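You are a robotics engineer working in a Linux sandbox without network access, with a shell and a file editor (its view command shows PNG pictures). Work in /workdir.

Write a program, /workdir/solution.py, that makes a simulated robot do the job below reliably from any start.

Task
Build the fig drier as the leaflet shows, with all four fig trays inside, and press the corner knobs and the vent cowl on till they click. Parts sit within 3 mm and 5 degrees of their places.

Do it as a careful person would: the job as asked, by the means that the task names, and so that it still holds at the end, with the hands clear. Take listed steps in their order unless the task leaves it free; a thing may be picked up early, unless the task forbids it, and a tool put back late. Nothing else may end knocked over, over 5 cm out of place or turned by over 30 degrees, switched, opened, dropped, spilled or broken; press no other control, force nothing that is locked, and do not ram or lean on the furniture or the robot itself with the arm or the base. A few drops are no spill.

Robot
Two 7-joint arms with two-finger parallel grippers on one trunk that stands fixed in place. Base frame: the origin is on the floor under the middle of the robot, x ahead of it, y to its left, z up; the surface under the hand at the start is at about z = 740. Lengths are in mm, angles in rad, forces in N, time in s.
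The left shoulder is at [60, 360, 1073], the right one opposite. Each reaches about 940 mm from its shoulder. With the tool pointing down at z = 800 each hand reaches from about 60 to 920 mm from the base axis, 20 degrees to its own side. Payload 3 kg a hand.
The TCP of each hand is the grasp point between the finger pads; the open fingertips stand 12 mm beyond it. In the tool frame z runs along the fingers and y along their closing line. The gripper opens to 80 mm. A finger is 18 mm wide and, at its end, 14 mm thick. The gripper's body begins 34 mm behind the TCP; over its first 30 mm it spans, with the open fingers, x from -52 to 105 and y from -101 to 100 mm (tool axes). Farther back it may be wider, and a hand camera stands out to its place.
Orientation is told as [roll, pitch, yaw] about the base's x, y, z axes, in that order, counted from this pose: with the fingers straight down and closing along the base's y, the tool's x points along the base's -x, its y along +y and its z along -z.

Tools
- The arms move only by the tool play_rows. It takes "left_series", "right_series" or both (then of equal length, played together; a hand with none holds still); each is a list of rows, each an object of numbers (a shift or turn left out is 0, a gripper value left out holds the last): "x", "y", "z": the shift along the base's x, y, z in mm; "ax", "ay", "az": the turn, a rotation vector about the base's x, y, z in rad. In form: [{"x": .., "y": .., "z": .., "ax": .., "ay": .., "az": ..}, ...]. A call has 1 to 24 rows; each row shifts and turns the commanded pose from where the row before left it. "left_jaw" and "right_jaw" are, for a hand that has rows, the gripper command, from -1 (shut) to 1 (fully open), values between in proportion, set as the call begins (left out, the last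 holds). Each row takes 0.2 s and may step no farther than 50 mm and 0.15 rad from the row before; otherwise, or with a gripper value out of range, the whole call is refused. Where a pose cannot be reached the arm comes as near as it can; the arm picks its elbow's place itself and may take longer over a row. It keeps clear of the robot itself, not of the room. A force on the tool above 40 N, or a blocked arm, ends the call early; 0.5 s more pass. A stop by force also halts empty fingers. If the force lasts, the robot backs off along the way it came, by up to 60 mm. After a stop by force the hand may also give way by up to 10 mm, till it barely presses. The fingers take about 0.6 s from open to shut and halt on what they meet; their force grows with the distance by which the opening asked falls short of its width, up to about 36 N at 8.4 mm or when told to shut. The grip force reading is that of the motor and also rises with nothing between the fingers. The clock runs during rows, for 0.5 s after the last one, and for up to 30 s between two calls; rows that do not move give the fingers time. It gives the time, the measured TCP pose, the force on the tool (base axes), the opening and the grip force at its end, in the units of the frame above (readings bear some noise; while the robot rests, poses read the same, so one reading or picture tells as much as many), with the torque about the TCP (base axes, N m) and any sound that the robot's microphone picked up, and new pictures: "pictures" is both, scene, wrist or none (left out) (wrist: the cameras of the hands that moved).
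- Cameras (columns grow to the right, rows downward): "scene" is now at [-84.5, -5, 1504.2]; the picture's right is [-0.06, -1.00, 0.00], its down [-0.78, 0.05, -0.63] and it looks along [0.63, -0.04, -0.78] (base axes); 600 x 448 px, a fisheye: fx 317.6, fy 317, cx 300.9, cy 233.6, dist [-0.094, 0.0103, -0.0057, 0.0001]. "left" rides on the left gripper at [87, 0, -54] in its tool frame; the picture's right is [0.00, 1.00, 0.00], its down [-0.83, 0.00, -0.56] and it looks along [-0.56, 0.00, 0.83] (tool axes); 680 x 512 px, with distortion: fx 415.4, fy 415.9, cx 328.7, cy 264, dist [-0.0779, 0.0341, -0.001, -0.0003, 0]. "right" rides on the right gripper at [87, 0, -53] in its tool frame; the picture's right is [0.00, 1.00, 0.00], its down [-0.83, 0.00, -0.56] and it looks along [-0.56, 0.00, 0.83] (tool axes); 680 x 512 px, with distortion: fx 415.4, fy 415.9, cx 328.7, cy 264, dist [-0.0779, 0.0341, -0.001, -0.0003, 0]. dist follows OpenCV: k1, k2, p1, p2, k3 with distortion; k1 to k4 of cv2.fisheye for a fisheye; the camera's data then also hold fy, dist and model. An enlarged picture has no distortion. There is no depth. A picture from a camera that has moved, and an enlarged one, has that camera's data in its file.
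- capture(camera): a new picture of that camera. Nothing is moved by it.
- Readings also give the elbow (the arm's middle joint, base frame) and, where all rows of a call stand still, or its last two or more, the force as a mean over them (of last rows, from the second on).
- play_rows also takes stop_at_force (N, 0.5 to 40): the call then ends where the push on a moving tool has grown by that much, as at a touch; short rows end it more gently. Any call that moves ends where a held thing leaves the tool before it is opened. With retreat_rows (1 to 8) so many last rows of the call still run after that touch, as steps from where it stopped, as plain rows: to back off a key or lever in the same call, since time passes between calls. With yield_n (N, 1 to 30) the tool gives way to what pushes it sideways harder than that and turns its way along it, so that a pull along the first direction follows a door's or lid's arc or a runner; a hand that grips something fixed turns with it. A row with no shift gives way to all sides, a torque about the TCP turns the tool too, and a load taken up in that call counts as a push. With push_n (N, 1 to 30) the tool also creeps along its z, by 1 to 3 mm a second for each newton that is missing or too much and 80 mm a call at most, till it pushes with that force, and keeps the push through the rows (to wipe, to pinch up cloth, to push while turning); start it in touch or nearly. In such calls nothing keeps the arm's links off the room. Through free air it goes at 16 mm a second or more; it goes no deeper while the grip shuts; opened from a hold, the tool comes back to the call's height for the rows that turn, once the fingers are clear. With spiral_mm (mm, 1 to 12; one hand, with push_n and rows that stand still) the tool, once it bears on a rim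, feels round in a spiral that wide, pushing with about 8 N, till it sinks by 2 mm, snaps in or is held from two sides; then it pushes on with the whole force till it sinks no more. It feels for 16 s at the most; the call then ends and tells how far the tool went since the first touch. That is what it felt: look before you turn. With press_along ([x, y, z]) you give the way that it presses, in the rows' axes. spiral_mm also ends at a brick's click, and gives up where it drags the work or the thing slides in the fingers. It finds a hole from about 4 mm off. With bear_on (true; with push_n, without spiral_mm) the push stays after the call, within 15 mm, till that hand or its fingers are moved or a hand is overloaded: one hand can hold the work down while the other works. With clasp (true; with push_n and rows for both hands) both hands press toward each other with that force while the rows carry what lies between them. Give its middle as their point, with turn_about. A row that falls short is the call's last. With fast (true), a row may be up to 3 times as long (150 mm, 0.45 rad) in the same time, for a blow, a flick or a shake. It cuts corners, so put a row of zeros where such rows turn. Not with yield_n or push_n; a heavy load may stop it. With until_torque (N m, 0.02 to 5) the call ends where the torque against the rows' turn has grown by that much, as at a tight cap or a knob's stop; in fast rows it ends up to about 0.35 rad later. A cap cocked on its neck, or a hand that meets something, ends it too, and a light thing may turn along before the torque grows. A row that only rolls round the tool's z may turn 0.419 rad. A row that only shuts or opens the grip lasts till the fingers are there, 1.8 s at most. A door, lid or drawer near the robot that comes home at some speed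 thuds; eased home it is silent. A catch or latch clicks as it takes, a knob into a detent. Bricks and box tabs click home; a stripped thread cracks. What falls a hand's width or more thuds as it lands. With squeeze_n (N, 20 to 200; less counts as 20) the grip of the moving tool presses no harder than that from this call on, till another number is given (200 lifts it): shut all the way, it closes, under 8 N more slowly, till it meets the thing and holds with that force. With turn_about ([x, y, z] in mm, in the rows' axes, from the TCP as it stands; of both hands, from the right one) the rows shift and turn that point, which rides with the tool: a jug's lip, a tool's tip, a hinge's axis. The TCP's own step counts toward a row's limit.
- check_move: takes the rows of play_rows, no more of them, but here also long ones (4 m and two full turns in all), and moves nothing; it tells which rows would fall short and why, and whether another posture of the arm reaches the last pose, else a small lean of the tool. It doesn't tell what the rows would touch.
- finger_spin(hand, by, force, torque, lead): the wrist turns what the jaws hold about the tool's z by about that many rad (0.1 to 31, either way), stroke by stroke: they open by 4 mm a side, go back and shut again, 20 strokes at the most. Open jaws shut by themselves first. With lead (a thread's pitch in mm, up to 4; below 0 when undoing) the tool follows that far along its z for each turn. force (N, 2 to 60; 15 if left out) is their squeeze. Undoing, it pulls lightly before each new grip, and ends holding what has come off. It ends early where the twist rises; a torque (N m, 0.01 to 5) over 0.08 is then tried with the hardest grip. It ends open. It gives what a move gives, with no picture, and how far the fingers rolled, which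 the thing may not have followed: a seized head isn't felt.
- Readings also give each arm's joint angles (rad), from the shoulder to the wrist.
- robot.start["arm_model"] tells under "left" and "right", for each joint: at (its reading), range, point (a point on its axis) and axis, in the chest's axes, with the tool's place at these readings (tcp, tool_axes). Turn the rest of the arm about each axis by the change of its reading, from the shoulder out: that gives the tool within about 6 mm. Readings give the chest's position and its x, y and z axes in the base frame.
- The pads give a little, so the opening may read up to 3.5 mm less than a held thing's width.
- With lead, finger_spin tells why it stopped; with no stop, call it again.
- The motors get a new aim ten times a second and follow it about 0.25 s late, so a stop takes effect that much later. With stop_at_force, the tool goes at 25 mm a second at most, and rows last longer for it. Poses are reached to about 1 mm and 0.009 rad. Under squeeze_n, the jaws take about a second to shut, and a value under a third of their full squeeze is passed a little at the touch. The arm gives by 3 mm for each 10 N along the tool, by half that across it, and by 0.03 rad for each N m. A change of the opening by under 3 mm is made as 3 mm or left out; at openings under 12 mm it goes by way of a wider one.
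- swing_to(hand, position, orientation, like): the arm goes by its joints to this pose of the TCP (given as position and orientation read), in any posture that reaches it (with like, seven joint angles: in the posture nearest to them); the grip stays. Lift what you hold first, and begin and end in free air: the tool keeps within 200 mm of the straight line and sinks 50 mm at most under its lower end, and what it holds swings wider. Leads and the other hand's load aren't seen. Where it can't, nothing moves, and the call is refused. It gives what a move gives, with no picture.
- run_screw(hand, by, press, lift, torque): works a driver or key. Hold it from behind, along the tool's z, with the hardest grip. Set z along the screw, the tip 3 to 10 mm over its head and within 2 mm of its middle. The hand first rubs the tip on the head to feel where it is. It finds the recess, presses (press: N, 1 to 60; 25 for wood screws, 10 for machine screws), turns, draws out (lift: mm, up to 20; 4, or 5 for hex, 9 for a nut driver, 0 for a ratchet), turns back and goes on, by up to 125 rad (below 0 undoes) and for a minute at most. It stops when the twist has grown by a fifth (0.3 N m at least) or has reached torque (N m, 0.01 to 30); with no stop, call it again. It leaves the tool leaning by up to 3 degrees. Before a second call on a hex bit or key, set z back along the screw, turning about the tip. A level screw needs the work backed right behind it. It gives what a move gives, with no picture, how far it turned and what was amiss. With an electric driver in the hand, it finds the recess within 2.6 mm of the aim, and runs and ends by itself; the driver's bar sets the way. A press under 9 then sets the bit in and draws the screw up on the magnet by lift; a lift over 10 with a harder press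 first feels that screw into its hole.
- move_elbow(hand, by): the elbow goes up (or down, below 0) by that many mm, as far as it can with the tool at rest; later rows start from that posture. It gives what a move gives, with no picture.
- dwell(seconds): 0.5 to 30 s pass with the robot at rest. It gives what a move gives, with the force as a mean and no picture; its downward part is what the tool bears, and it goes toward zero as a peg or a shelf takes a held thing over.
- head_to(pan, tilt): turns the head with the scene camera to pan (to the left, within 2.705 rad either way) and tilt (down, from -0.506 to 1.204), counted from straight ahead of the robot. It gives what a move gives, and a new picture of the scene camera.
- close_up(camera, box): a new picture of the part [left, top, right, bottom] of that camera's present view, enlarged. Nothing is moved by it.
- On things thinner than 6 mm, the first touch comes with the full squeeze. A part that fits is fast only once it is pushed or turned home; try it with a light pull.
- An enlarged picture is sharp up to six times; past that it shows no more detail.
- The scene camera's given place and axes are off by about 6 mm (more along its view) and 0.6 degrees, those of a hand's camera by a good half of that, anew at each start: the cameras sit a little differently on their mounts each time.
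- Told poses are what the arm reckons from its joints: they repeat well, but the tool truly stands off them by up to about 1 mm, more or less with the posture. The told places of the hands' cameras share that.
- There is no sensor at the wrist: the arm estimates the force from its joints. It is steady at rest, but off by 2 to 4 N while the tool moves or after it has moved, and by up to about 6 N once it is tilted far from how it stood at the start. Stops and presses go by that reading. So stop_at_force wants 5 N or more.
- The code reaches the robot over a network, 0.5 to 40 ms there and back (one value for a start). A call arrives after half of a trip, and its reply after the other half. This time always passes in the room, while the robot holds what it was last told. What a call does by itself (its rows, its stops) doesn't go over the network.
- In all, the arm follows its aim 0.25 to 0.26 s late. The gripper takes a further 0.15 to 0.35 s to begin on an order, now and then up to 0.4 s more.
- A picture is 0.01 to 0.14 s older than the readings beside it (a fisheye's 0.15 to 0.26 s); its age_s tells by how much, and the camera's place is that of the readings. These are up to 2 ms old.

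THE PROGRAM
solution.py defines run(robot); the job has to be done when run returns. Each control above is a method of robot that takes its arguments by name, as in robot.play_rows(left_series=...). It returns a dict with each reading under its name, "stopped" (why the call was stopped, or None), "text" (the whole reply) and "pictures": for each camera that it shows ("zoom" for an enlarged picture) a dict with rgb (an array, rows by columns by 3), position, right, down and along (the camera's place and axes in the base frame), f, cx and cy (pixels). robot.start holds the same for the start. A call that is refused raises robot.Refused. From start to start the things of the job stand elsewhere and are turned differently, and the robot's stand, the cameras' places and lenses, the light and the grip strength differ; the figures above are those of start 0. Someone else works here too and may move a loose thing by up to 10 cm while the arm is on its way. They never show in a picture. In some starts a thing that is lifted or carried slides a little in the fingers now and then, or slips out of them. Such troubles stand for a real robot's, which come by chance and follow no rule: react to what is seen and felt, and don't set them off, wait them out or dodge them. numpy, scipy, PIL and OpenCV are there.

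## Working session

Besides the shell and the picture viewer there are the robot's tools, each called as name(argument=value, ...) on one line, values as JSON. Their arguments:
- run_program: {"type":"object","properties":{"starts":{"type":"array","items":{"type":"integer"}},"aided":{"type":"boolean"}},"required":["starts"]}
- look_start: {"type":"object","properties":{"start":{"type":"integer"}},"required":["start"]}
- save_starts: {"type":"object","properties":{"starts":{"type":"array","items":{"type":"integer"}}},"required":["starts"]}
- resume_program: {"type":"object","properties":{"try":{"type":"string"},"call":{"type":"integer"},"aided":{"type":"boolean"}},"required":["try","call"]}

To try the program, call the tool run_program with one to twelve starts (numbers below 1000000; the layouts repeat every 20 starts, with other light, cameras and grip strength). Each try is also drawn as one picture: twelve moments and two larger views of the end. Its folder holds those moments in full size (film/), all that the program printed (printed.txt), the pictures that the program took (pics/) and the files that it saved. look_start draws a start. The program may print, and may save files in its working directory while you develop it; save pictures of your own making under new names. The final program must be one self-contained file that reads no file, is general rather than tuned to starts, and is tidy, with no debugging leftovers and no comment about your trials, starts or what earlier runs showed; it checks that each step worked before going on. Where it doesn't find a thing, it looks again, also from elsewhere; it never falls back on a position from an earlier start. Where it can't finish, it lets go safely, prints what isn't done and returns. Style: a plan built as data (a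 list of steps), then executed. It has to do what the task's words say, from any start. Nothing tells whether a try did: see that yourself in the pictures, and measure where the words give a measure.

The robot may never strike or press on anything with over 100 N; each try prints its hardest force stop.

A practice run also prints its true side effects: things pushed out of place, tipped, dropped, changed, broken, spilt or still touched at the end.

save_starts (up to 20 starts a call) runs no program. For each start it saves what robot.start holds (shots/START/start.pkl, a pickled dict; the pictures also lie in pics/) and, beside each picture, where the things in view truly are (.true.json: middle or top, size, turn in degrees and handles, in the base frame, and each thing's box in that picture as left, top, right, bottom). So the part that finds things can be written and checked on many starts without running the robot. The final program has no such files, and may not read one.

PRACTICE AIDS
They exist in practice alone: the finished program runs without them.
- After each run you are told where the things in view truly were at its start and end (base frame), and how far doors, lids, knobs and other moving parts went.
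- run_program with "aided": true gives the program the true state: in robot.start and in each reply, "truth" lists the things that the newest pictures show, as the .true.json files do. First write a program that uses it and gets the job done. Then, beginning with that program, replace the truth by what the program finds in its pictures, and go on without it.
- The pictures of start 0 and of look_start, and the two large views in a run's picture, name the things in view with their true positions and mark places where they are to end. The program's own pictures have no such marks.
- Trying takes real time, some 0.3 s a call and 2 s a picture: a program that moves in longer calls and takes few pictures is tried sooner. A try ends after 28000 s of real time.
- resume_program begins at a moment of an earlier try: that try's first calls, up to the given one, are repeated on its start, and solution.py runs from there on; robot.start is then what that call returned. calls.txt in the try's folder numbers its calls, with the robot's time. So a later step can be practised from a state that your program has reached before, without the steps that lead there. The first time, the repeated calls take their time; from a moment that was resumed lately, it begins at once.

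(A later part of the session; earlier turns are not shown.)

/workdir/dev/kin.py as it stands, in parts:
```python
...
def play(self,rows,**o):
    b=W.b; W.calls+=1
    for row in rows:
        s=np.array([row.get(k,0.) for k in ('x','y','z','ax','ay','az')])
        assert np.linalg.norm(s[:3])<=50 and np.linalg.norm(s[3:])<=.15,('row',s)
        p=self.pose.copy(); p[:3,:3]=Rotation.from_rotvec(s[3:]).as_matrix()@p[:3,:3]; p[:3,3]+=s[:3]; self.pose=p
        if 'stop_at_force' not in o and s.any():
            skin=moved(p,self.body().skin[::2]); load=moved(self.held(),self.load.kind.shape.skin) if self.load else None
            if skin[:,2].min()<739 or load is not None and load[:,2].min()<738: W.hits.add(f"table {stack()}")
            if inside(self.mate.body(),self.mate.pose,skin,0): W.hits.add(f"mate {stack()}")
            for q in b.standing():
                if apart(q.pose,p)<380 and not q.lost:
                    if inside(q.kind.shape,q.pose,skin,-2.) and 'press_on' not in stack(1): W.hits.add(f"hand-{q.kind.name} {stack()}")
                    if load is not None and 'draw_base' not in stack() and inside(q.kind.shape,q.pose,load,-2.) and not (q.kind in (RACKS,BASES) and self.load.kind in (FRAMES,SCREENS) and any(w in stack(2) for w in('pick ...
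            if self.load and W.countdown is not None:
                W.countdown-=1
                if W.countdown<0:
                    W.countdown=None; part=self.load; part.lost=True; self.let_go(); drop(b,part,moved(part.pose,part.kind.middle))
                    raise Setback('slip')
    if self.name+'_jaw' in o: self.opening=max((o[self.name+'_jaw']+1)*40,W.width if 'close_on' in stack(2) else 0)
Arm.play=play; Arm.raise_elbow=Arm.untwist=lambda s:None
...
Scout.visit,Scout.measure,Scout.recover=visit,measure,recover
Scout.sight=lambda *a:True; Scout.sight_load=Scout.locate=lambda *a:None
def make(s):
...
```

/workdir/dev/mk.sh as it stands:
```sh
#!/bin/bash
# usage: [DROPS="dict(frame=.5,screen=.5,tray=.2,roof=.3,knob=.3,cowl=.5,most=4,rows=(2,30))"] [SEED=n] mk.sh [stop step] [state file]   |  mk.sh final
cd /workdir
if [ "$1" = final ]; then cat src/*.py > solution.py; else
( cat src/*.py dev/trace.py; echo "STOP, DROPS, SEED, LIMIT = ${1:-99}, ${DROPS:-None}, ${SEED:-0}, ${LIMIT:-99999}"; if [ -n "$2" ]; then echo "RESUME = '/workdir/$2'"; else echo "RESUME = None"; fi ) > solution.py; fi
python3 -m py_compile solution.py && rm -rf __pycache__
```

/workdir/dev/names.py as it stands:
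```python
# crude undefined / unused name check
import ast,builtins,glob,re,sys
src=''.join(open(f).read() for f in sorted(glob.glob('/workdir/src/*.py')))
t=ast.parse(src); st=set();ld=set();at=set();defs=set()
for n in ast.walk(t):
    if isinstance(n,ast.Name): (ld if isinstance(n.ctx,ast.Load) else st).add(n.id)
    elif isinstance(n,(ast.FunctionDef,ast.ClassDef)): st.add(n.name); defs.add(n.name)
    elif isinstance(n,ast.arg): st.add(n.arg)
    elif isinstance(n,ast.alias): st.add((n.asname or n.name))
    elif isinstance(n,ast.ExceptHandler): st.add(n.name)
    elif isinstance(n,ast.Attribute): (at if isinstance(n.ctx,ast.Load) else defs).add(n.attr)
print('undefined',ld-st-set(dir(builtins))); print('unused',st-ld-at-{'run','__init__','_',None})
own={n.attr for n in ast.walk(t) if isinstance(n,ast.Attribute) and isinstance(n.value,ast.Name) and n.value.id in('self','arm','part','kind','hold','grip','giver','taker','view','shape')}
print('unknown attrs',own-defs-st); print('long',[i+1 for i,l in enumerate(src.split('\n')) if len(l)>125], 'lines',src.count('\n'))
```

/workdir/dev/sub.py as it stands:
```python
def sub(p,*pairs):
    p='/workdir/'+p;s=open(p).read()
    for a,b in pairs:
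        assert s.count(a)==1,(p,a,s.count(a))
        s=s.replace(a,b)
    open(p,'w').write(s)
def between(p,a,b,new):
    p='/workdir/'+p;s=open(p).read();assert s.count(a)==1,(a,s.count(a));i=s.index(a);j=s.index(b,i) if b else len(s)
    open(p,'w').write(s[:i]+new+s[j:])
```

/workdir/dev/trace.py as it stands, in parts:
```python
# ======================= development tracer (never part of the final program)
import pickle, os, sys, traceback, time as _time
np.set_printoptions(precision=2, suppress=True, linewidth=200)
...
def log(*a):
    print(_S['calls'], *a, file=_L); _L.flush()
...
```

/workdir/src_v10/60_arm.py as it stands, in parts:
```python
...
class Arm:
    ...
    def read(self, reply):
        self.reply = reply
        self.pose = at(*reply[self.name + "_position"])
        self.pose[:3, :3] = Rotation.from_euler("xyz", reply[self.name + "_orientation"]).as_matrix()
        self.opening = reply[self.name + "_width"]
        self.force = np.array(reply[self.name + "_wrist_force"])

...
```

```bash
cd /workdir && cat src/75_handler.py
```

```text
# ---------------------------------------------------------------- taking, passing and putting down


@dataclass(eq=False)
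class Hold:
    """A way for an arm to take a part where it lies."""
    arm: Arm
    part: Part
    pose: np.ndarray  # the part's, spun to suit the grip
    grip: Grip

    @cached_property
    def hand(self):
        return self.pose @ self.grip.coming


@lru_cache(maxsize=None)
def landing(kind, grip):
    """A part's pose as it meets the table: upright, or a round one as nearly so as the hand's body allows."""
    if grip.rough is not None:
        return grip.rough
    for lean in sorted(0.08 * np.arange(-40, 41), key=abs) if kind.round else ():
        pose = raised(pitched(lean), -kind.shape.lowest(pitched(lean)))
        if hand_shape(grip.opening).lowest(pose @ grip.pose) > 1.0:
            return pose
    return IDENTITY


class Handler(Scout):
    """Moves the parts about."""

    def __init__(self, robot):
        super().__init__(robot)
        self.misses = []  # hand poses in which the fingers did not get their part
        self.known_area = AREA

    @staticmethod
    def holds(arm, part, place, grips):
        """The ways in which an arm reaches a part that lies in this place."""
        found = (Hold(arm, part, pose, grip) for pose in part.kind.spun(place) for grip in grips)
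        return [hold for hold in found if arm.reaches(hold.hand)]

    def drop_under(self, part, hand):
        """How far the fingertips are from the nearest thing that could bear a part when they press on it."""
        tip = moved(hand, (0, 0, -FINGERTIP))
        return np.linalg.norm(self.obstacles(part) - tip, axis=1).min(initial=tip[2] - self.table_z)

    def cost(self, hold):
        missed = sum((misfit_of(hold.hand, pose) < (10, 0.5)).all() for pose in self.misses)
        behind = moved(hold.hand, [(0, 101, 34), (0, -101, 34), (-105, 0, 36)])[:, 0].max() - AREA[1, 0]
        unsteady = self.drop_under(hold.part, hold.hand) if hold.grip.pinch else 0.0
        return hold.arm.strain(hold.hand) + hold.grip.cost + 150 * missed + 5 * (max(behind, 0.0) + unsteady)

    def rough_holds(self, arm, part):
        """Ways to get hold of a round part just to move it, however it lies and however tight its place."""
        points, middle = part.points(), moved(part.pose, part.kind.middle)
        foot, outward = points[:, 2].min(), arm.easy_yaw(part.pose) + arm.side * ROLL_MIDDLE
        attitudes = [at(yaw=outward) @ pitched(-lean) @ rolled(sway) @ at(yaw=yaw - outward)
                     for lean in (0.0, 0.1, 0.15, 0.2, 0.25, 0.3) for sway in (0.0, 0.2, -0.2) for yaw in turns(36)]
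        attitudes += [at(yaw=yaw) @ pitched(lean) for lean in (0.5, -0.5, 0.65, -0.65, 0.8, -0.8) for yaw in turns(36)]
        for attitude, aside in itertools.product(attitudes, (0, 4, -4, 7, -7)):
            hand = at(*middle) @ attitude @ at(x=aside)
            width = np.ptp(points @ hand[:3, 1])
            opening = round(width) + 10
            rise = max(3.0 + abs(aside), foot + 2 - hand_shape(opening).lowest(hand))
            if rise < FINGERTIP - 1 and arm.reaches(hand := backed(hand, rise), 3):
                grip = Grip(inverse(part.pose) @ hand, width, opening, cost=10 * (width + rise) + 200 * tilt_of(hand),
                            rough=at(*-part.pose[:2, 3], -foot) @ part.pose)
                yield Hold(arm, part, part.pose, grip)

    def all_holds(self, part):
        holds = [hold for arm in self.arms for hold in self.holds(arm, part, part.pose, part.kind.grips)]
        holds += [hold for arm in self.arms if part.kind.round for hold in self.rough_holds(arm, part)]
        return sorted(holds, key=self.cost)

    def is_clear_hold(self, hold, points, margin):
        return all(self.is_clear(hold.arm, hold.hand, opening, points, margin)
                   for opening in (hold.grip.opening, round(hold.grip.width)))

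    def is_open(self, hold, margin=3.0):
        return self.is_clear_hold(hold, self.obstacles(hold.part), margin) and self.can_go((hold.arm, hold.hand))

    def open_holds(self, holds):
        """The first few holds that are open, those ahead that leave the hand room to spare."""
        for margin in (3.0, 1.0):
            found = list(itertools.islice((hold for hold in holds if self.is_open(hold, margin)), 8))
            if found:
                break
        return sorted(found, key=lambda hold: not self.is_open(hold, 7.0))

    def close_on(self, arm, part, grip):
        """From just before a part, looks at it once more, goes in and shuts the fingers on it."""
        if part is not arm.mate.load and not self.sight(arm, part):
            trouble = f"the {part.kind.name} is not where it was"
        else:
            goal = part.pose @ grip.coming
            arm.settle(backed(goal, 26))
            beyond = grip.pinch and (6 if self.drop_under(part, goal) < 12 else 2)
            touched = arm.feel(-goal[:3, 2] * (26 + beyond), 8, stride=2 if grip.pinch else 4)
            trouble = f"the fingers met something beside the {part.kind.name}"
            if not touched or (inverse(goal) @ arm.pose)[2, 3] < 2 + grip.pinch:
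                if touched and grip.pinch:
                    arm.go(backed(arm.pose, -1.5))
                if arm.grasp(part, grip):
                    return
                trouble = f"the fingers missed the {part.kind.name}"
            self.misses.append(goal)
        arm.go(backed(arm.pose, 45), stride=15)
        part.doubts += 1
        part.lost = part is not arm.mate.load and (part.stray or part.doubts > 1)
        raise Setback(trouble)

    def pick(self, hold):
        """Picks a part up unless it turns out to have been moved; returns whether it did."""
        arm, part = hold.arm, hold.part
        part.pose = hold.pose
        if part.holder or self.is_on_table(part) and not part.stray:
            arm.set_jaws(80)
            if not self.visit(arm, part, yaw_of(hold.hand)) or (misfit_of(part.pose, hold.pose) > (12, 0.15)).any():
                return False
        arm.set_jaws(hold.grip.opening)
        self.travel(arm, backed(part.pose @ hold.grip.coming, 35))
        self.close_on(arm, part, hold.grip)
        if part.kind is TRAYS and self.building:
            on_base = moved(inverse(self.base.pose), part.points())
            if BASE.gap(on_base) < -10 and on_base[:, 1].mean() > 30:  # it sticks out of the drier
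                arm.go(at(*self.base.pose[:3, :3] @ (0, 110 - on_base[:, 1].min(), 3)) @ arm.pose, stride=8)
        arm.lift(30)
        return True

    def pick_leaning_screen(self, part):
        """Picks up a screen whose top has fallen against that of the one in the rack; returns whether it lies so.

        Both are lifted a little and let down: the other sinks back into its slot and leaves this one the higher.
        """
        arm, grip = self.right, SCREENS.grips[0]
        for other in self.all_of(SCREENS):
            foot, top = moved(inverse(other.pose) @ part.pose, [0 * UP, SCREENS.top])
            if other.holder and other.holder.kind is RACKS and np.linalg.norm(top - SCREENS.top) < 25:
                across = np.sign(foot[0]) * other.pose[:3, 0]
                beside = min(SCREENS.spun(other.pose @ at(y=top[1])), key=lambda pose: arm.strain(pose @ grip.pose))
                hand = beside @ grip.pose
                arm.set_jaws(44)
                self.travel(arm, at(*(top[0] * np.sign(foot[0]) - 4) * across + 35 * UP) @ hand)
                arm.feel((0, 0, -35), 8, stride=4)
                arm.set_jaws(0)
                arm.go(at(*4 * across + 14 * UP) @ hand, stride=3)
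                arm.set_jaws(26)
                arm.go(at(*8 * across + 18 * UP) @ hand, stride=3)
                part.lost = not arm.grasp(part, grip)
                arm.lift(30)
                return True
        return False

    def put_down(self, arm, pose):
        self.travel(arm, raised(pose, 25) @ inverse(arm.lie))
        self.sight_load(arm)
        arm.settle(raised(pose, 20) @ inverse(arm.lie))
        arm.feel((0, 0, -22), 6, stride=2)
        part = arm.let_go()
        part.lost, part.stray = tilt_of(pose) > 0.1, False
        part.pose = part.pose if part.lost else upright(part.pose, pose[2, 3])
        arm.go(backed(arm.pose, 35), stride=10)

    def free_spots(self, part, keep_off):
        """Places on the table for a part, the nearest first, that keep clear of these poses of the base."""
        kind, (low, high) = part.kind, self.known_area
        others, points = self.standing(part), self.obstacles(part)
        spots = [at(x, y, self.table_z, yaw) for x in np.arange(low[0], high[0], 15) for y in np.arange(low[1], high[1], 15)
                 for yaw in ((0.0,) if kind.round else (0.0, QUARTER))]
        room = kind.room + 10
        if kind.round and tilt_of(part.pose) > 0.1:  # it may roll, and the hand may have to take it from any side
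            low, room = low + (40, 0), 125
        for spot in sorted(spots, key=lambda spot: apart(spot, part.pose)):
            outline = moved(spot, kind.shape.points[::3])
            if ((outline[:, :2] > low) & (outline[:, :2] < high)).all() \
                    and all(BASE.gap(moved(inverse(pose), outline)) > room for pose in keep_off) \
                    and not self.is_taken(kind, spot, others) \
                    and kind.shape.gap(moved(inverse(spot), points)) > (35 if kind.round else 15):
                yield spot

    def landing_at(self, spot, arm, part, grip):
        """A pose at the spot in which the arm can set down a part that it holds by this grip, if there is one."""
        poses = [pose @ landing(part.kind, grip) for pose in part.kind.spun(spot)]
        for pose in sorted(poses, key=lambda pose: arm.strain(pose @ grip.pose)):
            if arm.reaches(pose @ grip.pose, 15) and self.is_open(Hold(arm, part, pose, grip)):
                return pose
        return None

    def shift(self, part, spots):
        """Sets a part down, as upright as can be, at the first of the spots to which an arm can carry it."""
        holds = self.open_holds(sorted(self.all_holds(part), key=lambda hold: tilt_of(landing(part.kind, hold.grip))
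                                       + 4 * (hold.grip.rough is not None)))
        for spot, hold in ((spot, hold) for spot in (spots if holds else ()) for hold in holds):
            pose = self.landing_at(spot, hold.arm, part, hold.grip)
            if pose is not None:
                if self.pick(hold):
                    self.put_down(hold.arm, pose)
                return True
        return False

    def put_back(self, arm):
        """Sets down what the hand holds: in its place in the rack, or on the table."""
        part = arm.load
        if part.kind.marks:
            poses = (self.landing_at(spot, arm, part, arm.grip) for spot in self.free_spots(part, [self.base.pose]))
        else:
            poses = (pose for pose in part.kind.spun(self.all_of(RACKS)[0].pose @ part.seat)
                     if arm.reaches(pose @ arm.grip.pose, 0))
        flat = at(*arm.held()[:2, 3], self.table_z) @ at(*-arm.held()[:3, 3]) @ arm.held()
        flat = raised(flat, self.headroom([(part.kind.shape, flat)], BERTH) - BERTH)
        self.put_down(arm, next((pose for pose in poses if pose is not None), flat))

    def meetings(self, giver, kind, held, grip):
        """Poses in the air, the best first, in which a part that is held so can be taken by the other hand."""
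        hand, ups = hand_shape(80), [held[:3, 2], grip.pose[:3, 2]][::giver.side]
        if abs(ups[0] @ ups[1]) > 0.5 or hand.escape(grip.pose, grip.pose[:3, 2], moved(held, hand.skin), 20):
            return []
        turn = Rotation.align_vectors([(0, 1, 1), (0, -1, 1)], ups)[0].as_rotvec()
        found = []
        for y, yaw in itertools.product((0, 130, -130, 260, -260), (0, 0.35, -0.35)):
            pose = at(620, y, self.table_z + 200, yaw) @ motion([0, 0, 0, *turn]) @ at(*-kind.middle)
            hands = ((giver, held), (giver.mate, grip.pose))
            if all(arm.reaches(pose @ place, 40) for arm, place in hands):
                pose = raised(pose, -200)
                rise = self.headroom([(kind.shape, pose)] + [(hand, pose @ place) for _, place in hands], LOAD_HEIGHT)
                found.append((rise + sum(arm.strain(pose @ place) for arm, place in hands), raised(pose, rise + 15)))
        return [pose for _, pose in sorted(found, key=lambda entry: entry[0])]

    def hand_over(self, giver, grip, pose):
        """Passes the held part to the other hand, which takes it by this grip."""
        taker, part = giver.mate, giver.load
        self.withdraw(taker, taker.rest)
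        self.cross(giver, pose @ inverse(giver.lie))
        taker.set_jaws(80)
        beside = [giver.held() @ grip.pose @ at(0, y, 110) for y in (90, -90)]  # so as not to see it edge on
        self.cross(taker, min(beside, key=lambda pose: pose[:3, 3] @ (giver.pose[:3, 2] + (1, 0, 0))))
        self.examine_load(giver)
        part.pose, part.stray = giver.held(), True
        taker.go(*(backed(part.pose @ grip.pose, distance) for distance in (110, 35)), stride=20)
        taker.set_jaws(grip.opening)
        self.close_on(taker, part, grip)
        giver.let_go()
        giver.go(backed(giver.pose, 110), stride=15)
        self.withdraw(giver, giver.rest)
        self.sight_load(taker)
```

```bash
cd /workdir && cat src/80_builder.py src/90_plan.py; sed -n 170,200p dev/trace.py
```

```text
# ---------------------------------------------------------------- the job

NUDGES = [(0.0, 0.0), (0.0, 0.0), (1.3, 0.0), (-1.3, 0.0), (0.0, 1.3), (0.0, -1.3)]
HINDRANCES = {KNOBS: 250, COWLS: 250, TRAYS: 250, ROOFS: 800}  # what it is worth, in mm of way, to leave them be


class Builder(Handler):
    """Builds the drier."""

    def __init__(self, robot):
        super().__init__(robot)
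        self.measured = []

    # Getting ready

    def look_round(self):
        self.parts = []
        self.survey(self.head_views(), LARGE)

    def calibrate(self, hand, kind):
        arm = getattr(self, hand)
        part = max(self.find(kind), key=lambda part: arm.slack(part.pose))
        if not self.visit(arm, part):
            raise Setback(f"the {kind.name} is not where it was")
        self.calibrate_hand(arm, part)
        self.measured.append(part)

    def take_stock(self):
        self.table_z = float(np.mean([part.pose[2, 3] for part in self.measured]))
        views = self.calibrate_head(self.head_views(), self.measured)
        self.parts = []
        self.survey(views, LARGE)
        self.overlook(self.right, self.all_of(RACKS)[0])
        self.survey(views, SMALL)
        self.known_area = self.free_area(views)

    # Getting a part into a hand that can bring it to its seat

    def placings(self, arm, kind, seat, grip, spare=6.0, base=None):
        """The poses on the base, each with its way in, by which the arm can seat a part that it holds by this grip."""
        if not grip.seats or kind is TRAYS and arm is self.right:
            return
        base = self.base.pose if base is None else base
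        found = [(pose, entry) for pose in ([seat] if kind is TRAYS else kind.spun(seat)) for entry in kind.entries
                 if all(arm.reaches(base @ pose @ shift @ grip.pose, spare) for shift in (entry[0], entry[-1], kind.last))]
        for pose, entry in sorted(found, key=lambda placing: arm.strain(base @ placing[0] @ placing[1][0] @ grip.pose)):
            if tilt_of(grip.pose) < 0.05 or self.is_clear(arm, base @ pose @ grip.pose, grip.opening, self.obstacles()):
                yield pose, entry

    def best_hold(self, kind, places, seat):
        """The hold, if any, by which one of some parts goes straight from its place to the seat."""
        options = []
        for arm, grip in itertools.product(self.arms, kind.grips):
            for pose, _ in itertools.islice(self.placings(arm, kind, seat, grip), 1):
                strain = arm.strain(self.base.pose @ pose @ grip.pose)
                options += [(strain + self.cost(hold) + 0.05 * apart(place, self.base.pose), hold)
                            for part, place in places.items() for hold in self.holds(arm, part, place, [grip])]
        return next(iter(self.open_holds([hold for _, hold in sorted(options, key=lambda option: option[0])])), None)

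    def routes(self, giver, kind, held, seat, passes):
        """Hand-overs (grip, pose) that bring a part to a hand that can seat it, at once or by a further one."""
        for grip in (grip for grip in kind.grips if not grip.pinch and grip.cost <= 100):
            if any(self.placings(giver.mate, kind, seat, grip)) if passes == 1 else not grip.seats:
                poses = self.meetings(giver, kind, held, grip)
                if poses and (passes == 1 or any(self.routes(giver.mate, kind, grip.pose, seat, 1))):
                    yield from ((grip, pose) for pose in poses[:4])

    def pass_on(self, arm, seat):
        """Hands the held part over toward a hand that can seat it; returns whether there was a way."""
        self.withdraw(arm.mate, arm.mate.rest)
        for passes in (1, 2):
            for grip, pose in self.routes(arm, arm.load.kind, inverse(arm.lie), seat, passes):
                if self.can_go((arm, pose @ inverse(arm.lie)), (arm.mate, pose @ grip.pose)):
                    self.hand_over(arm, grip, pose)
                    return True
        return False

    def bring_nearer(self, part, seat):
        """Moves a part on toward a pose from which it can go to the seat; returns whether there was a way."""
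        kind = part.kind
        if kind.marks:
            return self.shift(part, (spot for spot in self.free_spots(part, [self.base.pose])
                                     if self.best_hold(kind, {part: spot}, seat)))
        for hold in self.all_holds(part):
            if self.is_open(hold) and any(any(self.routes(hold.arm, kind, hold.grip.pose, seat, passes)) for passes in (1, 2)):
                self.pick(hold)
                return True
        return kind is SCREENS and self.pick_leaning_screen(part)

    def fetch(self, kind, seat):
        """Picks up a part for the seat or brings one nearer. One that has strayed goes first."""
        for stray in (True, False):
            parts = [part for part in self.find(kind) if part.stray == stray]
            hold = parts and self.best_hold(kind, {part: part.pose for part in parts}, seat)
            if hold:
                self.pick(hold)
            if hold or any(self.bring_nearer(part, seat) for part in parts):
                return
        for part in self.find(kind):
            part.lost = True  # it may not lie as it seemed to
        raise Setback(f"no {kind.name} can be reached")

    def take(self, kind, seat):
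        """Returns an arm that holds a part for this seat."""
        for _ in range(10):
            arm = self.left if self.left.load else self.right
            if not arm.load:
                self.fetch(kind, seat)
            elif any(self.placings(arm, kind, seat, arm.grip, 2)) and arm.tries < (2 if kind.marks else 4):
                arm.tries += 1
                return arm
            elif kind.marks or not self.pass_on(arm, seat):
                self.put_back(arm)
        raise Setback(f"no {kind.name} could be taken")

    # The base

    def is_workable(self, base, spare):
        """Whether the arms reach all that they have to build on a base in this pose."""
        jobs = [(FRAMES, NEAR_SEAT), (FRAMES, FAR_SEAT), (SCREENS, BACK_SEAT), (SCREENS, FRONT_SEAT),
                (TRAYS, TRAY_SEATS[0]), (TRAYS, TRAY_SEATS[-1]), (ROOFS, ROOF_SEAT)]
        return all(any(any(self.placings(self.left if kind is TRAYS else self.right, kind, seat, grip, spare, base))
                       for grip in kind.grips[:2]) for kind, seat in jobs)

    def track(self, *stops):
        """The base's poses on its way through these stops."""
        return [at(*(share * (end - start)[:3, 3])) @ start
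                for start, end in zip((self.base.pose, *stops), stops) for share in np.linspace(0, 1, 9)]

    def in_the_way(self, stops, spare):
        backs = [inverse(pose) for pose in self.track(*stops)]
        found = []
        for part in self.standing(self.base):
            if part.holder is not self.base and any(apart(part.pose, stop) < 300 for stop in (self.base.pose, *stops)):
                points = moved(part.pose, part.kind.shape.points[::4])
                gaps = [BASE.gap(moved(back, points)) for back in backs]
                if min(gaps) < min(spare, gaps[0] - 1) or gaps[-1] < part.kind.room + spare - 8:
                    found.append(part)
        return found

    def last_chances(self):
        """For each small part that is hemmed in now, the ways to take it once the rack is empty."""
        rack = self.all_of(RACKS)[0].points()
        for part in (*self.all_of(KNOBS), *self.all_of(COWLS)):
            if not any(self.is_open(hold) for arm in self.arms for hold in self.holds(arm, part, part.pose, part.kind.grips)):
                yield [hold for hold in self.all_holds(part) if self.is_clear_hold(hold, rack, 1.0)]

    def choose_site(self):
        """The stops on the base's way to the handiest place to build at, and the parts that have to make way."""
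        base, options = self.base.pose, []
        edge = self.known_area[0, 0] + base[0, 3] - self.base.points()[:, 0].min()
        for x, y in itertools.product(np.arange(edge - 20, 760, 10), base[1, 3] + np.arange(-120, 121, 10)):
            site = at(x, y, base[2, 3], yaw_of(base))
            beyond = sum(self.right.slack(site @ raised(seat, 30)) < 15 for seat in KNOB_SEATS)
            cost = apart(site, base) + 5 * max(0.0, edge - x) + 50 * beyond
            options += [(cost, [site]), (cost + 60, [at(base[0, 3] - x) @ site, site])]
        best, chances = (math.inf, None, []), list(filter(None, self.last_chances()))
        for cost, stops in sorted(options, key=lambda option: option[0]):
            if cost < best[0] and self.is_workable(stops[-1], 22):
                hindrances = self.in_the_way(stops, 12)
                cost += sum(HINDRANCES.get(part.kind, math.inf) for part in hindrances)
                drier = moved(stops[-1], WHOLE_DRIER.skin)
                if cost < best[0]:
                    cost += sum(400 for holds in chances if not any(self.is_clear_hold(hold, drier, 6.0) for hold in holds))
                    best = min(best, (cost, stops, hindrances), key=lambda option: option[0])
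        if best[1] is None:
            raise Setback("there is no room to build the drier")
        return best[1:]

    def is_handy(self, part, place, site):
        """Whether a part in this place can be picked up to be built in, even with the whole drier at the site."""
        points = np.vstack([moved(site, WHOLE_DRIER.skin), self.all_of(RACKS)[0].points()])
        return any(self.is_clear_hold(hold, points, 5.0)
                   for arm in ([self.left] if part.kind is TRAYS else self.arms) for grip in part.kind.grips if grip.seats
                   for hold in self.holds(arm, part, place, [grip]))

    def move_aside(self, part, track):
        return self.shift(part, (spot for spot in self.free_spots(part, track) if self.is_handy(part, spot, track[-1])))

    def make_room(self, track):
        """Moves one of the trays farther out, toward the table's left corners; returns whether there was a way."""
        def remoteness(pose):
            return pose[1, 3] + abs(pose[0, 3] - self.known_area[:, 0].mean())

        for tray in sorted(self.find(TRAYS), key=lambda tray: -remoteness(tray.pose)):
            spots = [spot for spot in self.free_spots(tray, track) if remoteness(spot) > remoteness(tray.pose) + 25]
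            if self.shift(tray, (spot for spot in sorted(spots, key=remoteness, reverse=True)
                                 if self.is_handy(tray, spot, track[-1]))):
                return True
        return False

    def gather(self, *stops):
        """Brings out, while they can be reached, the parts that the drier would hide at the end of these stops."""
        self.empty_hands()
        track = self.track(*stops) or [self.base.pose]
        for part in (*self.find(TRAYS), *self.find(KNOBS), *self.find(COWLS)):
            for _ in range(2):
                if self.is_handy(part, part.pose, track[-1]) or part.lost or not self.move_aside(part, track):
                    break

    def clear_site(self, landmark=None):
        """Looks at the base, or at a part on it, and moves away what is in its way; returns the stops on that way."""
        self.empty_hands()
        for _ in range(10):
            base, = self.find(BASES)
            if self.visit(self.nearer_arm(base), landmark or base):
                stops, hindrances = self.choose_site()
                if not hindrances:
                    self.gather(*stops)
                    self.building = True
                    return stops
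                track = self.track(*stops)
                if not (any(self.move_aside(part, track) for part in hindrances) or self.make_room(track)):
                    raise Setback(f"there is no room for the {hindrances[0].kind.name}")
        raise Setback("the way for the base cannot be cleared")

    def draw_base(self, frame, stop):
        """Takes hold of a side frame that is pegged into the base and slides the base to the stop by it."""
        way = (stop - self.base.pose)[:3, 3]
        heading = unit(way)
        holds = [hold for hold in self.all_holds(frame) if hold.grip.seats and hold.arm.reaches(at(*way) @ hold.hand)]
        holds.sort(key=lambda hold: self.cost(hold) + 10 * hold.hand[:3, 3] @ heading)
        hold = next(filter(self.is_open, holds), None)  # at its trailing end, or else it would tip out of the holes
        if hold is None:
            raise Setback("the base cannot be reached")
        arm = hold.arm
        arm.set_jaws(hold.grip.opening)
        self.travel(arm, backed(hold.hand, 35))
        self.close_on(arm, frame, hold.grip)
        start = arm.pose
        braced = start @ rolled(0.14 * np.cross(heading, UP) @ start[:3, 0])  # this keeps the frame upright
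        try:
            arm.move(at(*way / 4) @ braced, at(*way) @ braced, stride=5, stop_at_force=15)
            arm.go(at(*(arm.pose - start)[:3, 3]) @ start)
            arm.let_go()
        finally:
            self.put_at(self.base, at(*(arm.pose - start)[:2, 3]) @ self.base.pose)
        arm.lift(35)
        self.overlook(arm, self.base)
        frame.pose = self.base.pose @ frame.seat
        self.measure(arm, frame)

    def site_base(self, seat):
        """Draws the base, by the side frame in this seat, to where the arms reach all of the drier."""
        for count in range(6):
            frame = self.build_in(FRAMES, seat, Builder.stand_in)
            stops = self.clear_site(frame)
            if apart(stops[-1], self.base.pose) < (30 if count else 5) and self.is_workable(self.base.pose, 12) \
                    and not self.in_the_way([self.base.pose], 4):
                return
            self.draw_base(frame, stops[0])
        raise Setback("the base is not within reach")

    # Putting a part in

    def line_up(self, arm, seat):
        """Brings the held part before its seat and measures both; returns its pose on the base and its way in."""
        kind = arm.load.kind
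        for _ in range(5):
            pose, entry = next(self.placings(arm, kind, seat, arm.grip, 2), (None, None))
            if pose is None:
                raise Setback(f"the {kind.name} cannot be brought to its place")
            start = pose @ at(*entry[0][:3, 3]) @ kind.hover
            goal = self.base.pose @ start @ inverse(arm.lie)
            self.travel(arm, goal if apart(arm.pose, goal) < 30 else self.overhead(arm, goal))
            if arm.load.stray and not kind.marks:
                self.examine_load(arm)
            offset = (self.measure(arm, arm.load) - start)[:3, 3]
            if np.linalg.norm(offset[:2]) < 8 and offset[2] < 40:
                return pose, entry
        raise Setback(f"the {kind.name} cannot be lined up")

    def engage(self, arm, seat):
        """Brings the held part some way into its seat; returns the pose on the base that it is to have."""
        for nudge in NUDGES:
            pose, entry = self.line_up(arm, seat)
            way = [self.base.pose @ at(*nudge) @ pose @ shift @ inverse(arm.lie) for shift in entry]
            arm.settle(way[0], arm.lie[:3, 3])
            arm.move(*way[1:], start=way[0], stride=3.0 if arm.load.kind is TRAYS else 1.5, stop_at_force=10)
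            error = step_of(inverse(pose @ entry[-1]) @ self.measure(arm, arm.load))
            if np.linalg.norm(error[:2]) < 4 and error[2] < 2.5 and np.linalg.norm(error[3:5]) < 0.04:
                return pose
            back = self.shift_to(arm, pose @ entry[0] @ at(y=22)) if arm.load.kind is TRAYS else (0, 0, 15)
            arm.go(at(*back) @ arm.pose, stride=8)
            self.locate(arm.mate, self.base)
        raise Setback(f"the {arm.load.kind.name} does not go in")

    def shift_to(self, arm, pose):
        """The shift that takes the held part to a pose on the base."""
        return (self.base.pose @ pose - arm.held())[:3, 3]

    def stand_in(self, arm, seat):
        """Lowers a side frame, a screen or the roof into its seat and lets go."""
        part, pose = arm.load, self.engage(arm, seat)
        for _ in range(4):
            if part.kind is SCREENS:
                arm.settle(raised(self.base.pose @ pose, -self.shift_to(arm, pose)[2]) @ inverse(arm.lie))
            above_trays = self.base.pose[2, 3] + TRAY_SEATS[-1][2, 3] + TRAY_HEIGHT + FINGERTIP + 3
            depth = self.shift_to(arm, pose)[2] - 1.0
            if seat is FRONT_SEAT:
                depth = max(depth, above_trays - arm.pose[2, 3])
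            if not arm.feel((0, 0, depth), 10, stride=4):
                break
            self.measure(arm, part)
            if self.lacks(part, seat) < 5:
                break
        else:
            arm.go(self.overhead(arm, arm.pose), stride=10)
            raise Setback(f"the {part.kind.name} jams")
        arm.let_go().pose = self.base.pose @ pose
        arm.lift(30)
        self.measure(arm, part)

    def slide_in(self, arm, seat):
        """Slides a tray in on its runners as far as the hand goes and lets go."""
        self.engage(arm, seat)
        if arm.feel(self.shift_to(arm, raised(seat @ TRAYS.last, 4)), 8, stride=5):
            if np.linalg.norm(self.shift_to(arm, seat @ TRAYS.last)) > 8:
                arm.go(at(*self.shift_to(arm, seat @ TRAYS.entries[0][0] @ at(y=22))) @ arm.pose, stride=10)
                raise Setback("the tray catches on the frames")
        arm.feel((0, 0, self.shift_to(arm, seat)[2]), 6, stride=1.5)
        part = arm.let_go()
        part.pose = self.base.pose @ seat @ at(y=(inverse(self.base.pose) @ part.pose)[1, 3])
        arm.lift(18)
        arm.go(self.behind_tray(seat, self.lacks(part, seat) + 8, 18), stride=20)

    def set_on(self, arm, seat):
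        """Sets a knob on its peg or the cowl in its collar and lets go."""
        arm.clicked = False
        pose = self.engage(arm, seat)
        for force in (6, 14):
            arm.feel((0, 0, self.shift_to(arm, pose)[2] + 1.0), force, stride=1.5)
            if force > 6:
                self.measure(arm, arm.load)
            if self.shift_to(arm, pose)[2] > -5.5:
                break
        else:  # it would fall off
            arm.lift(20)
            self.put_back(arm)
            raise Setback("it sticks on the way in")
        part = arm.let_go()
        part.pose, part.clicked = self.base.pose @ raised(pose, 2), arm.clicked
        arm.go(backed(arm.pose, 30), stride=10)

    # Bringing it home

    def seating(self, part, seat):
        """Of the poses on the base in which a part fills the seat, the one nearest to its own."""
        return min(part.kind.spun(seat), key=lambda pose: misfit_of(self.base.pose @ pose, part.pose)[1])

    def lacks(self, part, seat):
        """How far a part still has to go into the seat; without end if it is not on its way in."""
        kind, on_base, pose = part.kind, inverse(self.base.pose) @ part.pose, self.seating(part, seat)
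        x, y, z = moved(on_base, kind.top) - moved(pose, kind.top)
        across, along, most = (z, y, 60) if kind is TRAYS else (y, z, 12)
        straight = tilt_of(on_base) < 0.15 if kind.round else misfit_of(on_base, pose)[1] < 0.08
        return along if straight and math.hypot(x, across) < 4 and -4 < along < most else math.inf

    def behind_tray(self, seat, distance, height=0.0):
        """The left hand's pose with the back of an open finger at a tray that stands out this far."""
        poses = [self.base.pose @ seat @ at(0, distance + TRAY_DEPTH / 2 + FINGER_BACK, TRAY_HEIGHT + height, yaw)
                 for yaw in (0, math.pi)]
        return min(poses, key=lambda pose: abs(self.left.roll(pose)))

    def push_tray(self, part, seat):
        """Pushes a tray that lies on its runners to the middle, the last few millimetres by sight."""
        arm, out, inward = self.left, self.lacks(part, seat), -self.base.pose[:3, 1]
        self.travel(arm, self.behind_tray(seat, out + 8, 18))
        arm.set_jaws(80)
        arm.settle(self.behind_tray(seat, out + 6))
        stride = out + 2.5
        for _ in range(4):
            arm.feel(stride * inward, 8, stride=4)
            reached = (self.behind_tray(seat, 0) - arm.pose)[:3, 3] @ inward
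            part.pose = self.base.pose @ seat @ at(y=min(reached, out))
            self.measure(arm, part)
            out = self.lacks(part, seat)
            stride = out + 0.5
            if not 0.4 < out < 10:
                break
        back = at(*(-5 * inward)) @ arm.pose
        arm.go(back, raised(back, 60), stride=15)

    def press_on(self, part):
        """Presses the shut fingertips on the top of a part: firmly where it is to click."""
        top, points = moved(part.pose, part.kind.top), self.obstacles(part)
        options = [(arm, at(*top, yaw_of(arm.pose) + turn) @ pitched(lean) @ at(-7 * np.sign(lean), 0, FINGERTIP + 4))
                   for arm in self.arms for turn in turns(12) for lean in (0, 0.15, -0.15, 0.3, -0.3)]
        for arm, pose in sorted(options, key=lambda option: 200 * tilt_of(option[1])
                                + misfit_of(option[1], option[0].pose) @ (1, 50)):
            if arm.reaches(raised(pose, 15), 3) and self.is_clear(arm, pose, 0, points):
                break
        else:
            raise Setback(f"the {part.kind.name} cannot be reached")
        self.travel(arm, raised(pose, 12))
        arm.set_jaws(0)
        arm.settle(raised(pose, 6))
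        arm.feel((0, 0, -25), 6, stride=2)
        arm.lift(arm.press(28 if part.kind.round else 8) + 25)
        part.clicked = part.kind.round and arm.clicked
        if not part.clicked:
            arm.set_jaws(80)
            self.measure(arm, part)

    def build_in(self, kind, seat, put_in):
        """Puts a part in its seat, unless it is there already, brings it home and returns it."""
        self.find(kind)
        part = next((part for part in self.standing() if part.kind is kind and not part.doubts
                     and self.lacks(part, seat) < math.inf), None)
        if part is None:
            arm = self.take(kind, seat)
            part = arm.load
            put_in(self, arm, seat)
        for count in range(4):
            lack = self.lacks(part, seat)
            if part.clicked or ((count > 1 and lack < 0.8) if kind.round else lack < 1.7):
                part.holder, part.seat, part.stray = self.base, self.seating(part, seat), False
                part.pose = self.base.pose @ part.seat
                return part
            if lack == math.inf:
                break
            self.push_tray(part, seat) if kind is TRAYS else self.press_on(part)
        part.stray, part.doubts, part.lost = True, 1, bool(kind.marks)
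        raise Setback(f"the {kind.name} does not sit in its place")

    def empty_hands(self):
        for arm in self.arms:
            if arm.load:
                self.put_back(arm)

    def finish(self):
        self.empty_hands()
        self.park()


# ---------------------------------------------------------------- the plan

TRIES = 10
CLEAR_AWAY = ("take the hands clear", Builder.finish)
PLAN = [
    ("find the parts", Builder.look_round),
    ("calibrate the right hand's camera", Builder.calibrate, "right", ROOFS),
    ("calibrate the left hand's camera", Builder.calibrate, "left", TRAYS),
    ("take stock of the parts", Builder.take_stock),
    ("clear a place to build at", Builder.clear_site),
    ("peg the nearer side frame into the base", Builder.build_in, FRAMES, NEAR_SEAT, Builder.stand_in),
    ("draw the base within reach", Builder.site_base, NEAR_SEAT),
    ("peg the other side frame into the base", Builder.build_in, FRAMES, FAR_SEAT, Builder.stand_in),
    ("bring out the parts that the drier would hide", Builder.gather),
    ("slide the back screen down", Builder.build_in, SCREENS, BACK_SEAT, Builder.stand_in),
    *((f"slide fig tray {number} in", Builder.build_in, TRAYS, seat, Builder.slide_in)
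      for number, seat in enumerate(TRAY_SEATS, 1)),
    ("slide the front screen down", Builder.build_in, SCREENS, FRONT_SEAT, Builder.stand_in),
    ("set the roof on the pegs", Builder.build_in, ROOFS, ROOF_SEAT, Builder.stand_in),
    *((f"press corner knob {number} on till it clicks", Builder.build_in, KNOBS, seat, Builder.set_on)
      for number, seat in enumerate(KNOB_SEATS, 1)),
    ("press the vent cowl on till it clicks", Builder.build_in, COWLS, COWL_SEAT, Builder.set_on),
    CLEAR_AWAY,
]


def carry_out(builder, name, action, *arguments):
    """Tries a step a few times; returns whether it was done."""
    for _ in range(TRIES):
        try:
            action(builder, *arguments)
            return True
        except (Setback, builder.robot.Refused) as trouble:
            print(f"{name}: {trouble}")
    return False


def run(robot):
    builder = Builder(robot)
    for number, step in enumerate(PLAN):
        if not carry_out(builder, *step):
            carry_out(builder, *CLEAR_AWAY)
            print("Not done: " + "; ".join(name for name, *_ in PLAN[number:]))
            return
    print("The fig drier is built.")
            _S['step'] = number; dump(builder, number); log('=====', number, step[0], f'{_time.time() - t0:.0f}s')
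            if number >= STOP: break
            ok = carry_out(builder, *step)
            if number in (0, 3):
                for p in builder.parts: log('   part', p.kind.name, six(p.pose)[[0, 1, 2, 5]], near_truth(p.kind.shape, p.pose))
                log('   mounts', six(builder.left.mount_error), six(builder.right.mount_error), six(builder.head_error))
            if not ok:
                print('FAILED at', number, step[0]); break
        else: print('built')
    except Exception:
        print(traceback.format_exc()[-900:])
```

```bash
cd /workdir && sed -i "s/W.width if 'close_on' in stack(2) else 0/W.width if 'grasp' in stack(2) else 0/; s/Scout.sight_load=Scout.locate=lambda \*a:None/Scout.sight_load=Scout.locate=Scout.examine_load=lambda *a:None/" dev/kin.py && time python3 dev/kin.py 0:3 2>&1 | tail -8 | cut -c1-200; dev/mk.sh 99; python3 dev/names.py | head
```

```text
0 ok 13s grips 17  
1 ok 8s grips 16  
2 ok 6s grips 15  
undefined set()
unused {'__post_init__'}
unknown attrs set()
long [174, 1329, 1934, 1994] lines 2329
real	0m28.118s
user	0m27.429s
sys	0m0.095s
```

```bash
cd /workdir && python3 - <<'E'
exec(open('dev/sub.py').read())
sub('dev/trace.py',("log('=====', number, step[0], f'{_time.time() - t0:.0f}s')","log('=====', number, step[0], f'{_time.time() - t0:.0f}s', f'{resource.getrusage(0).ru_maxrss // 1024}MB')"),("import pickle, os,","import resource, pickle, os,"))
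E
dev/mk.sh 99; du -sh runs; df -h /workdir | tail -1
```

```text
15G	runs
/dev/vda        252G   16G   66G  20% /
```

run_program(starts=[90,80], aided=true)

```text
start 90: the program ran to its end; ended at 1292 s after 732 calls; force stops 0; side effects: none; picture: runs/055_start90/film.png
truly, at the start (base frame, mm): drier base middle [791.0, 110.0, 749.0], turned -4.0 degrees; side frame middle [835.0, -86.0, 835.0], turned 90.0 degrees; side frame middle [835.0, -234.0, 835.0], turned -90.0 degrees; fly screen middle [835.0, -130.0, 815.0], turned 0.0 degrees; fly screen middle [835.0, -180.0, 815.0], turned 0.0 degrees; fig tray middle [628.0, 323.0, 749.0], turned -26.0 degrees; fig tray middle [611.0, 510.0, 749.0], turned 104.0 degrees; fig tray middle [844.0, 341.0, 749.0], turned -87.0 degrees; fig tray middle [824.0, 537.0, 749.0], turned -57.0 degrees; drier roof middle [634.0, -170.0, 752.0], turned -87.0 degrees; corner knob middle [637.0, -347.0, 750.0], turned -68.0 degrees; corner knob middle [671.0, -401.0, 750.0], turned -142.0 degrees; vent cowl middle [828.0, -399.0, 758.0], turned -22.0 degrees
truly, at the end (base frame, mm): drier base middle [653.0, 64.0, 749.0], turned -3.0 degrees; side frame middle [576.0, 68.0, 831.0], turned 177.0 degrees; fly screen middle [657.0, 131.0, 828.0], turned -3.0 degrees; fly screen middle [649.0, -4.0, 828.0], turned -3.0 degrees; fig tray middle [654.0, 65.0, 783.0], turned -3.0 degrees; fig tray middle [654.0, 64.0, 847.0], turned -3.0 degrees; fig tray middle [654.0, 65.0, 815.0], turned 177.0 degrees; fig tray middle [654.0, 61.0, 879.0], turned 177.0 degrees; drier roof middle [653.0, 64.0, 912.0], turned -3.0 degrees; corner knob middle [566.0, 0.0, 918.0], turned 99.0 degrees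; corner knob middle [574.0, 136.0, 918.0], turned -103.0 degrees; vent cowl middle [821.0, -424.0, 757.0], turned 17.0 degrees
press the vent cowl on till it clicks: the vent cowl slipped out of the fingers
press the vent cowl on till it clicks: the vent cowl is not where it was
press the vent cowl on till it clicks: the vent cowl is not where it was
press the vent cowl on till it clicks: the vent cowl is not where it was
press the vent cowl on till it clicks: the vent cowl is not where it was
press the vent cowl on till it clicks: the vent cowl is not where it was
press the vent cowl on till it clicks: the vent cowl is not where it was
press the vent cowl on till it clicks: the vent cowl is not where it was
press the vent cowl on till it clicks: the vent cowl is not where it was
press the vent cowl on till it clicks: the vent cowl is not where it was
FAILED at 20 press the vent cowl on till it clicks

start 80: the program ran to its end; ended at 933 s after 649 calls; force stops 0; side effects: none; picture: runs/055_start80/film.png
truly, at the start (base frame, mm): drier base middle [759.0, -65.0, 749.0], turned 7.0 degrees; side frame middle [835.0, -236.0, 835.0], turned 90.0 degrees; side frame middle [835.0, -384.0, 835.0], turned -90.0 degrees; fly screen middle [835.0, -280.0, 815.0], turned 0.0 degrees; fly screen middle [835.0, -330.0, 815.0], turned 0.0 degrees; fig tray middle [616.0, 154.0, 749.0], turned -85.0 degrees; fig tray middle [615.0, 377.0, 749.0], turned 173.0 degrees; fig tray middle [798.0, 152.0, 749.0], turned 106.0 degrees; fig tray middle [828.0, 343.0, 749.0], turned -160.0 degrees; drier roof middle [623.0, -284.0, 752.0], turned -89.0 degrees; corner knob middle [552.0, -106.0, 750.0], turned -34.0 degrees; corner knob middle [921.0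, -467.0, 750.0], turned 43.0 degrees; corner knob middle [580.0, -500.0, 750.0], turned 2.0 degrees; corner knob middle [827.0, -459.0, 750.0], turned 3.0 degrees; vent cowl middle [624.0, -561.0, 758.0], turned 54.0 degrees; leaflet middle [1049.0, 188.0, 873.0], turned -88.0 degrees
truly, at the end (base frame, mm): drier base middle [688.0, -66.0, 749.0], turned 6.0 degrees; side frame middle [612.0, -74.0, 831.0], turned -174.0 degrees; side frame middle [765.0, -57.0, 831.0], turned 6.0 degrees; fly screen middle [696.0, -133.0, 828.0], turned 6.0 degrees; fly screen middle [681.0, 1.0, 828.0], turned 6.0 degrees; fig tray middle [690.0, -64.0, 783.0], turned 6.0 degrees; fig tray middle [689.0, -66.0, 847.0], turned -174.0 degrees; fig tray middle [689.0, -65.0, 879.0], turned 7.0 degrees; fig tray middle [689.0, -66.0, 815.0], turned -174.0 degrees; drier roof middle [689.0, -65.0, 912.0], turned 6.0 degrees; corner knob middle [764.0, 11.0, 918.0], turned -33.0 degrees; corner knob middle [613.0, -142.0, 918.0], turned 55.0 degrees; corner knob middle [599.0, -7.0, 918.0], turned 28.0 degrees; vent cowl middle [689.0, -65.0, 932.0], turned 100.0 degrees
slide the front screen down: the fly screen slipped out of the fingers
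press corner knob 3 on till it clicks: the corner knob slipped out of the fingers
built
```

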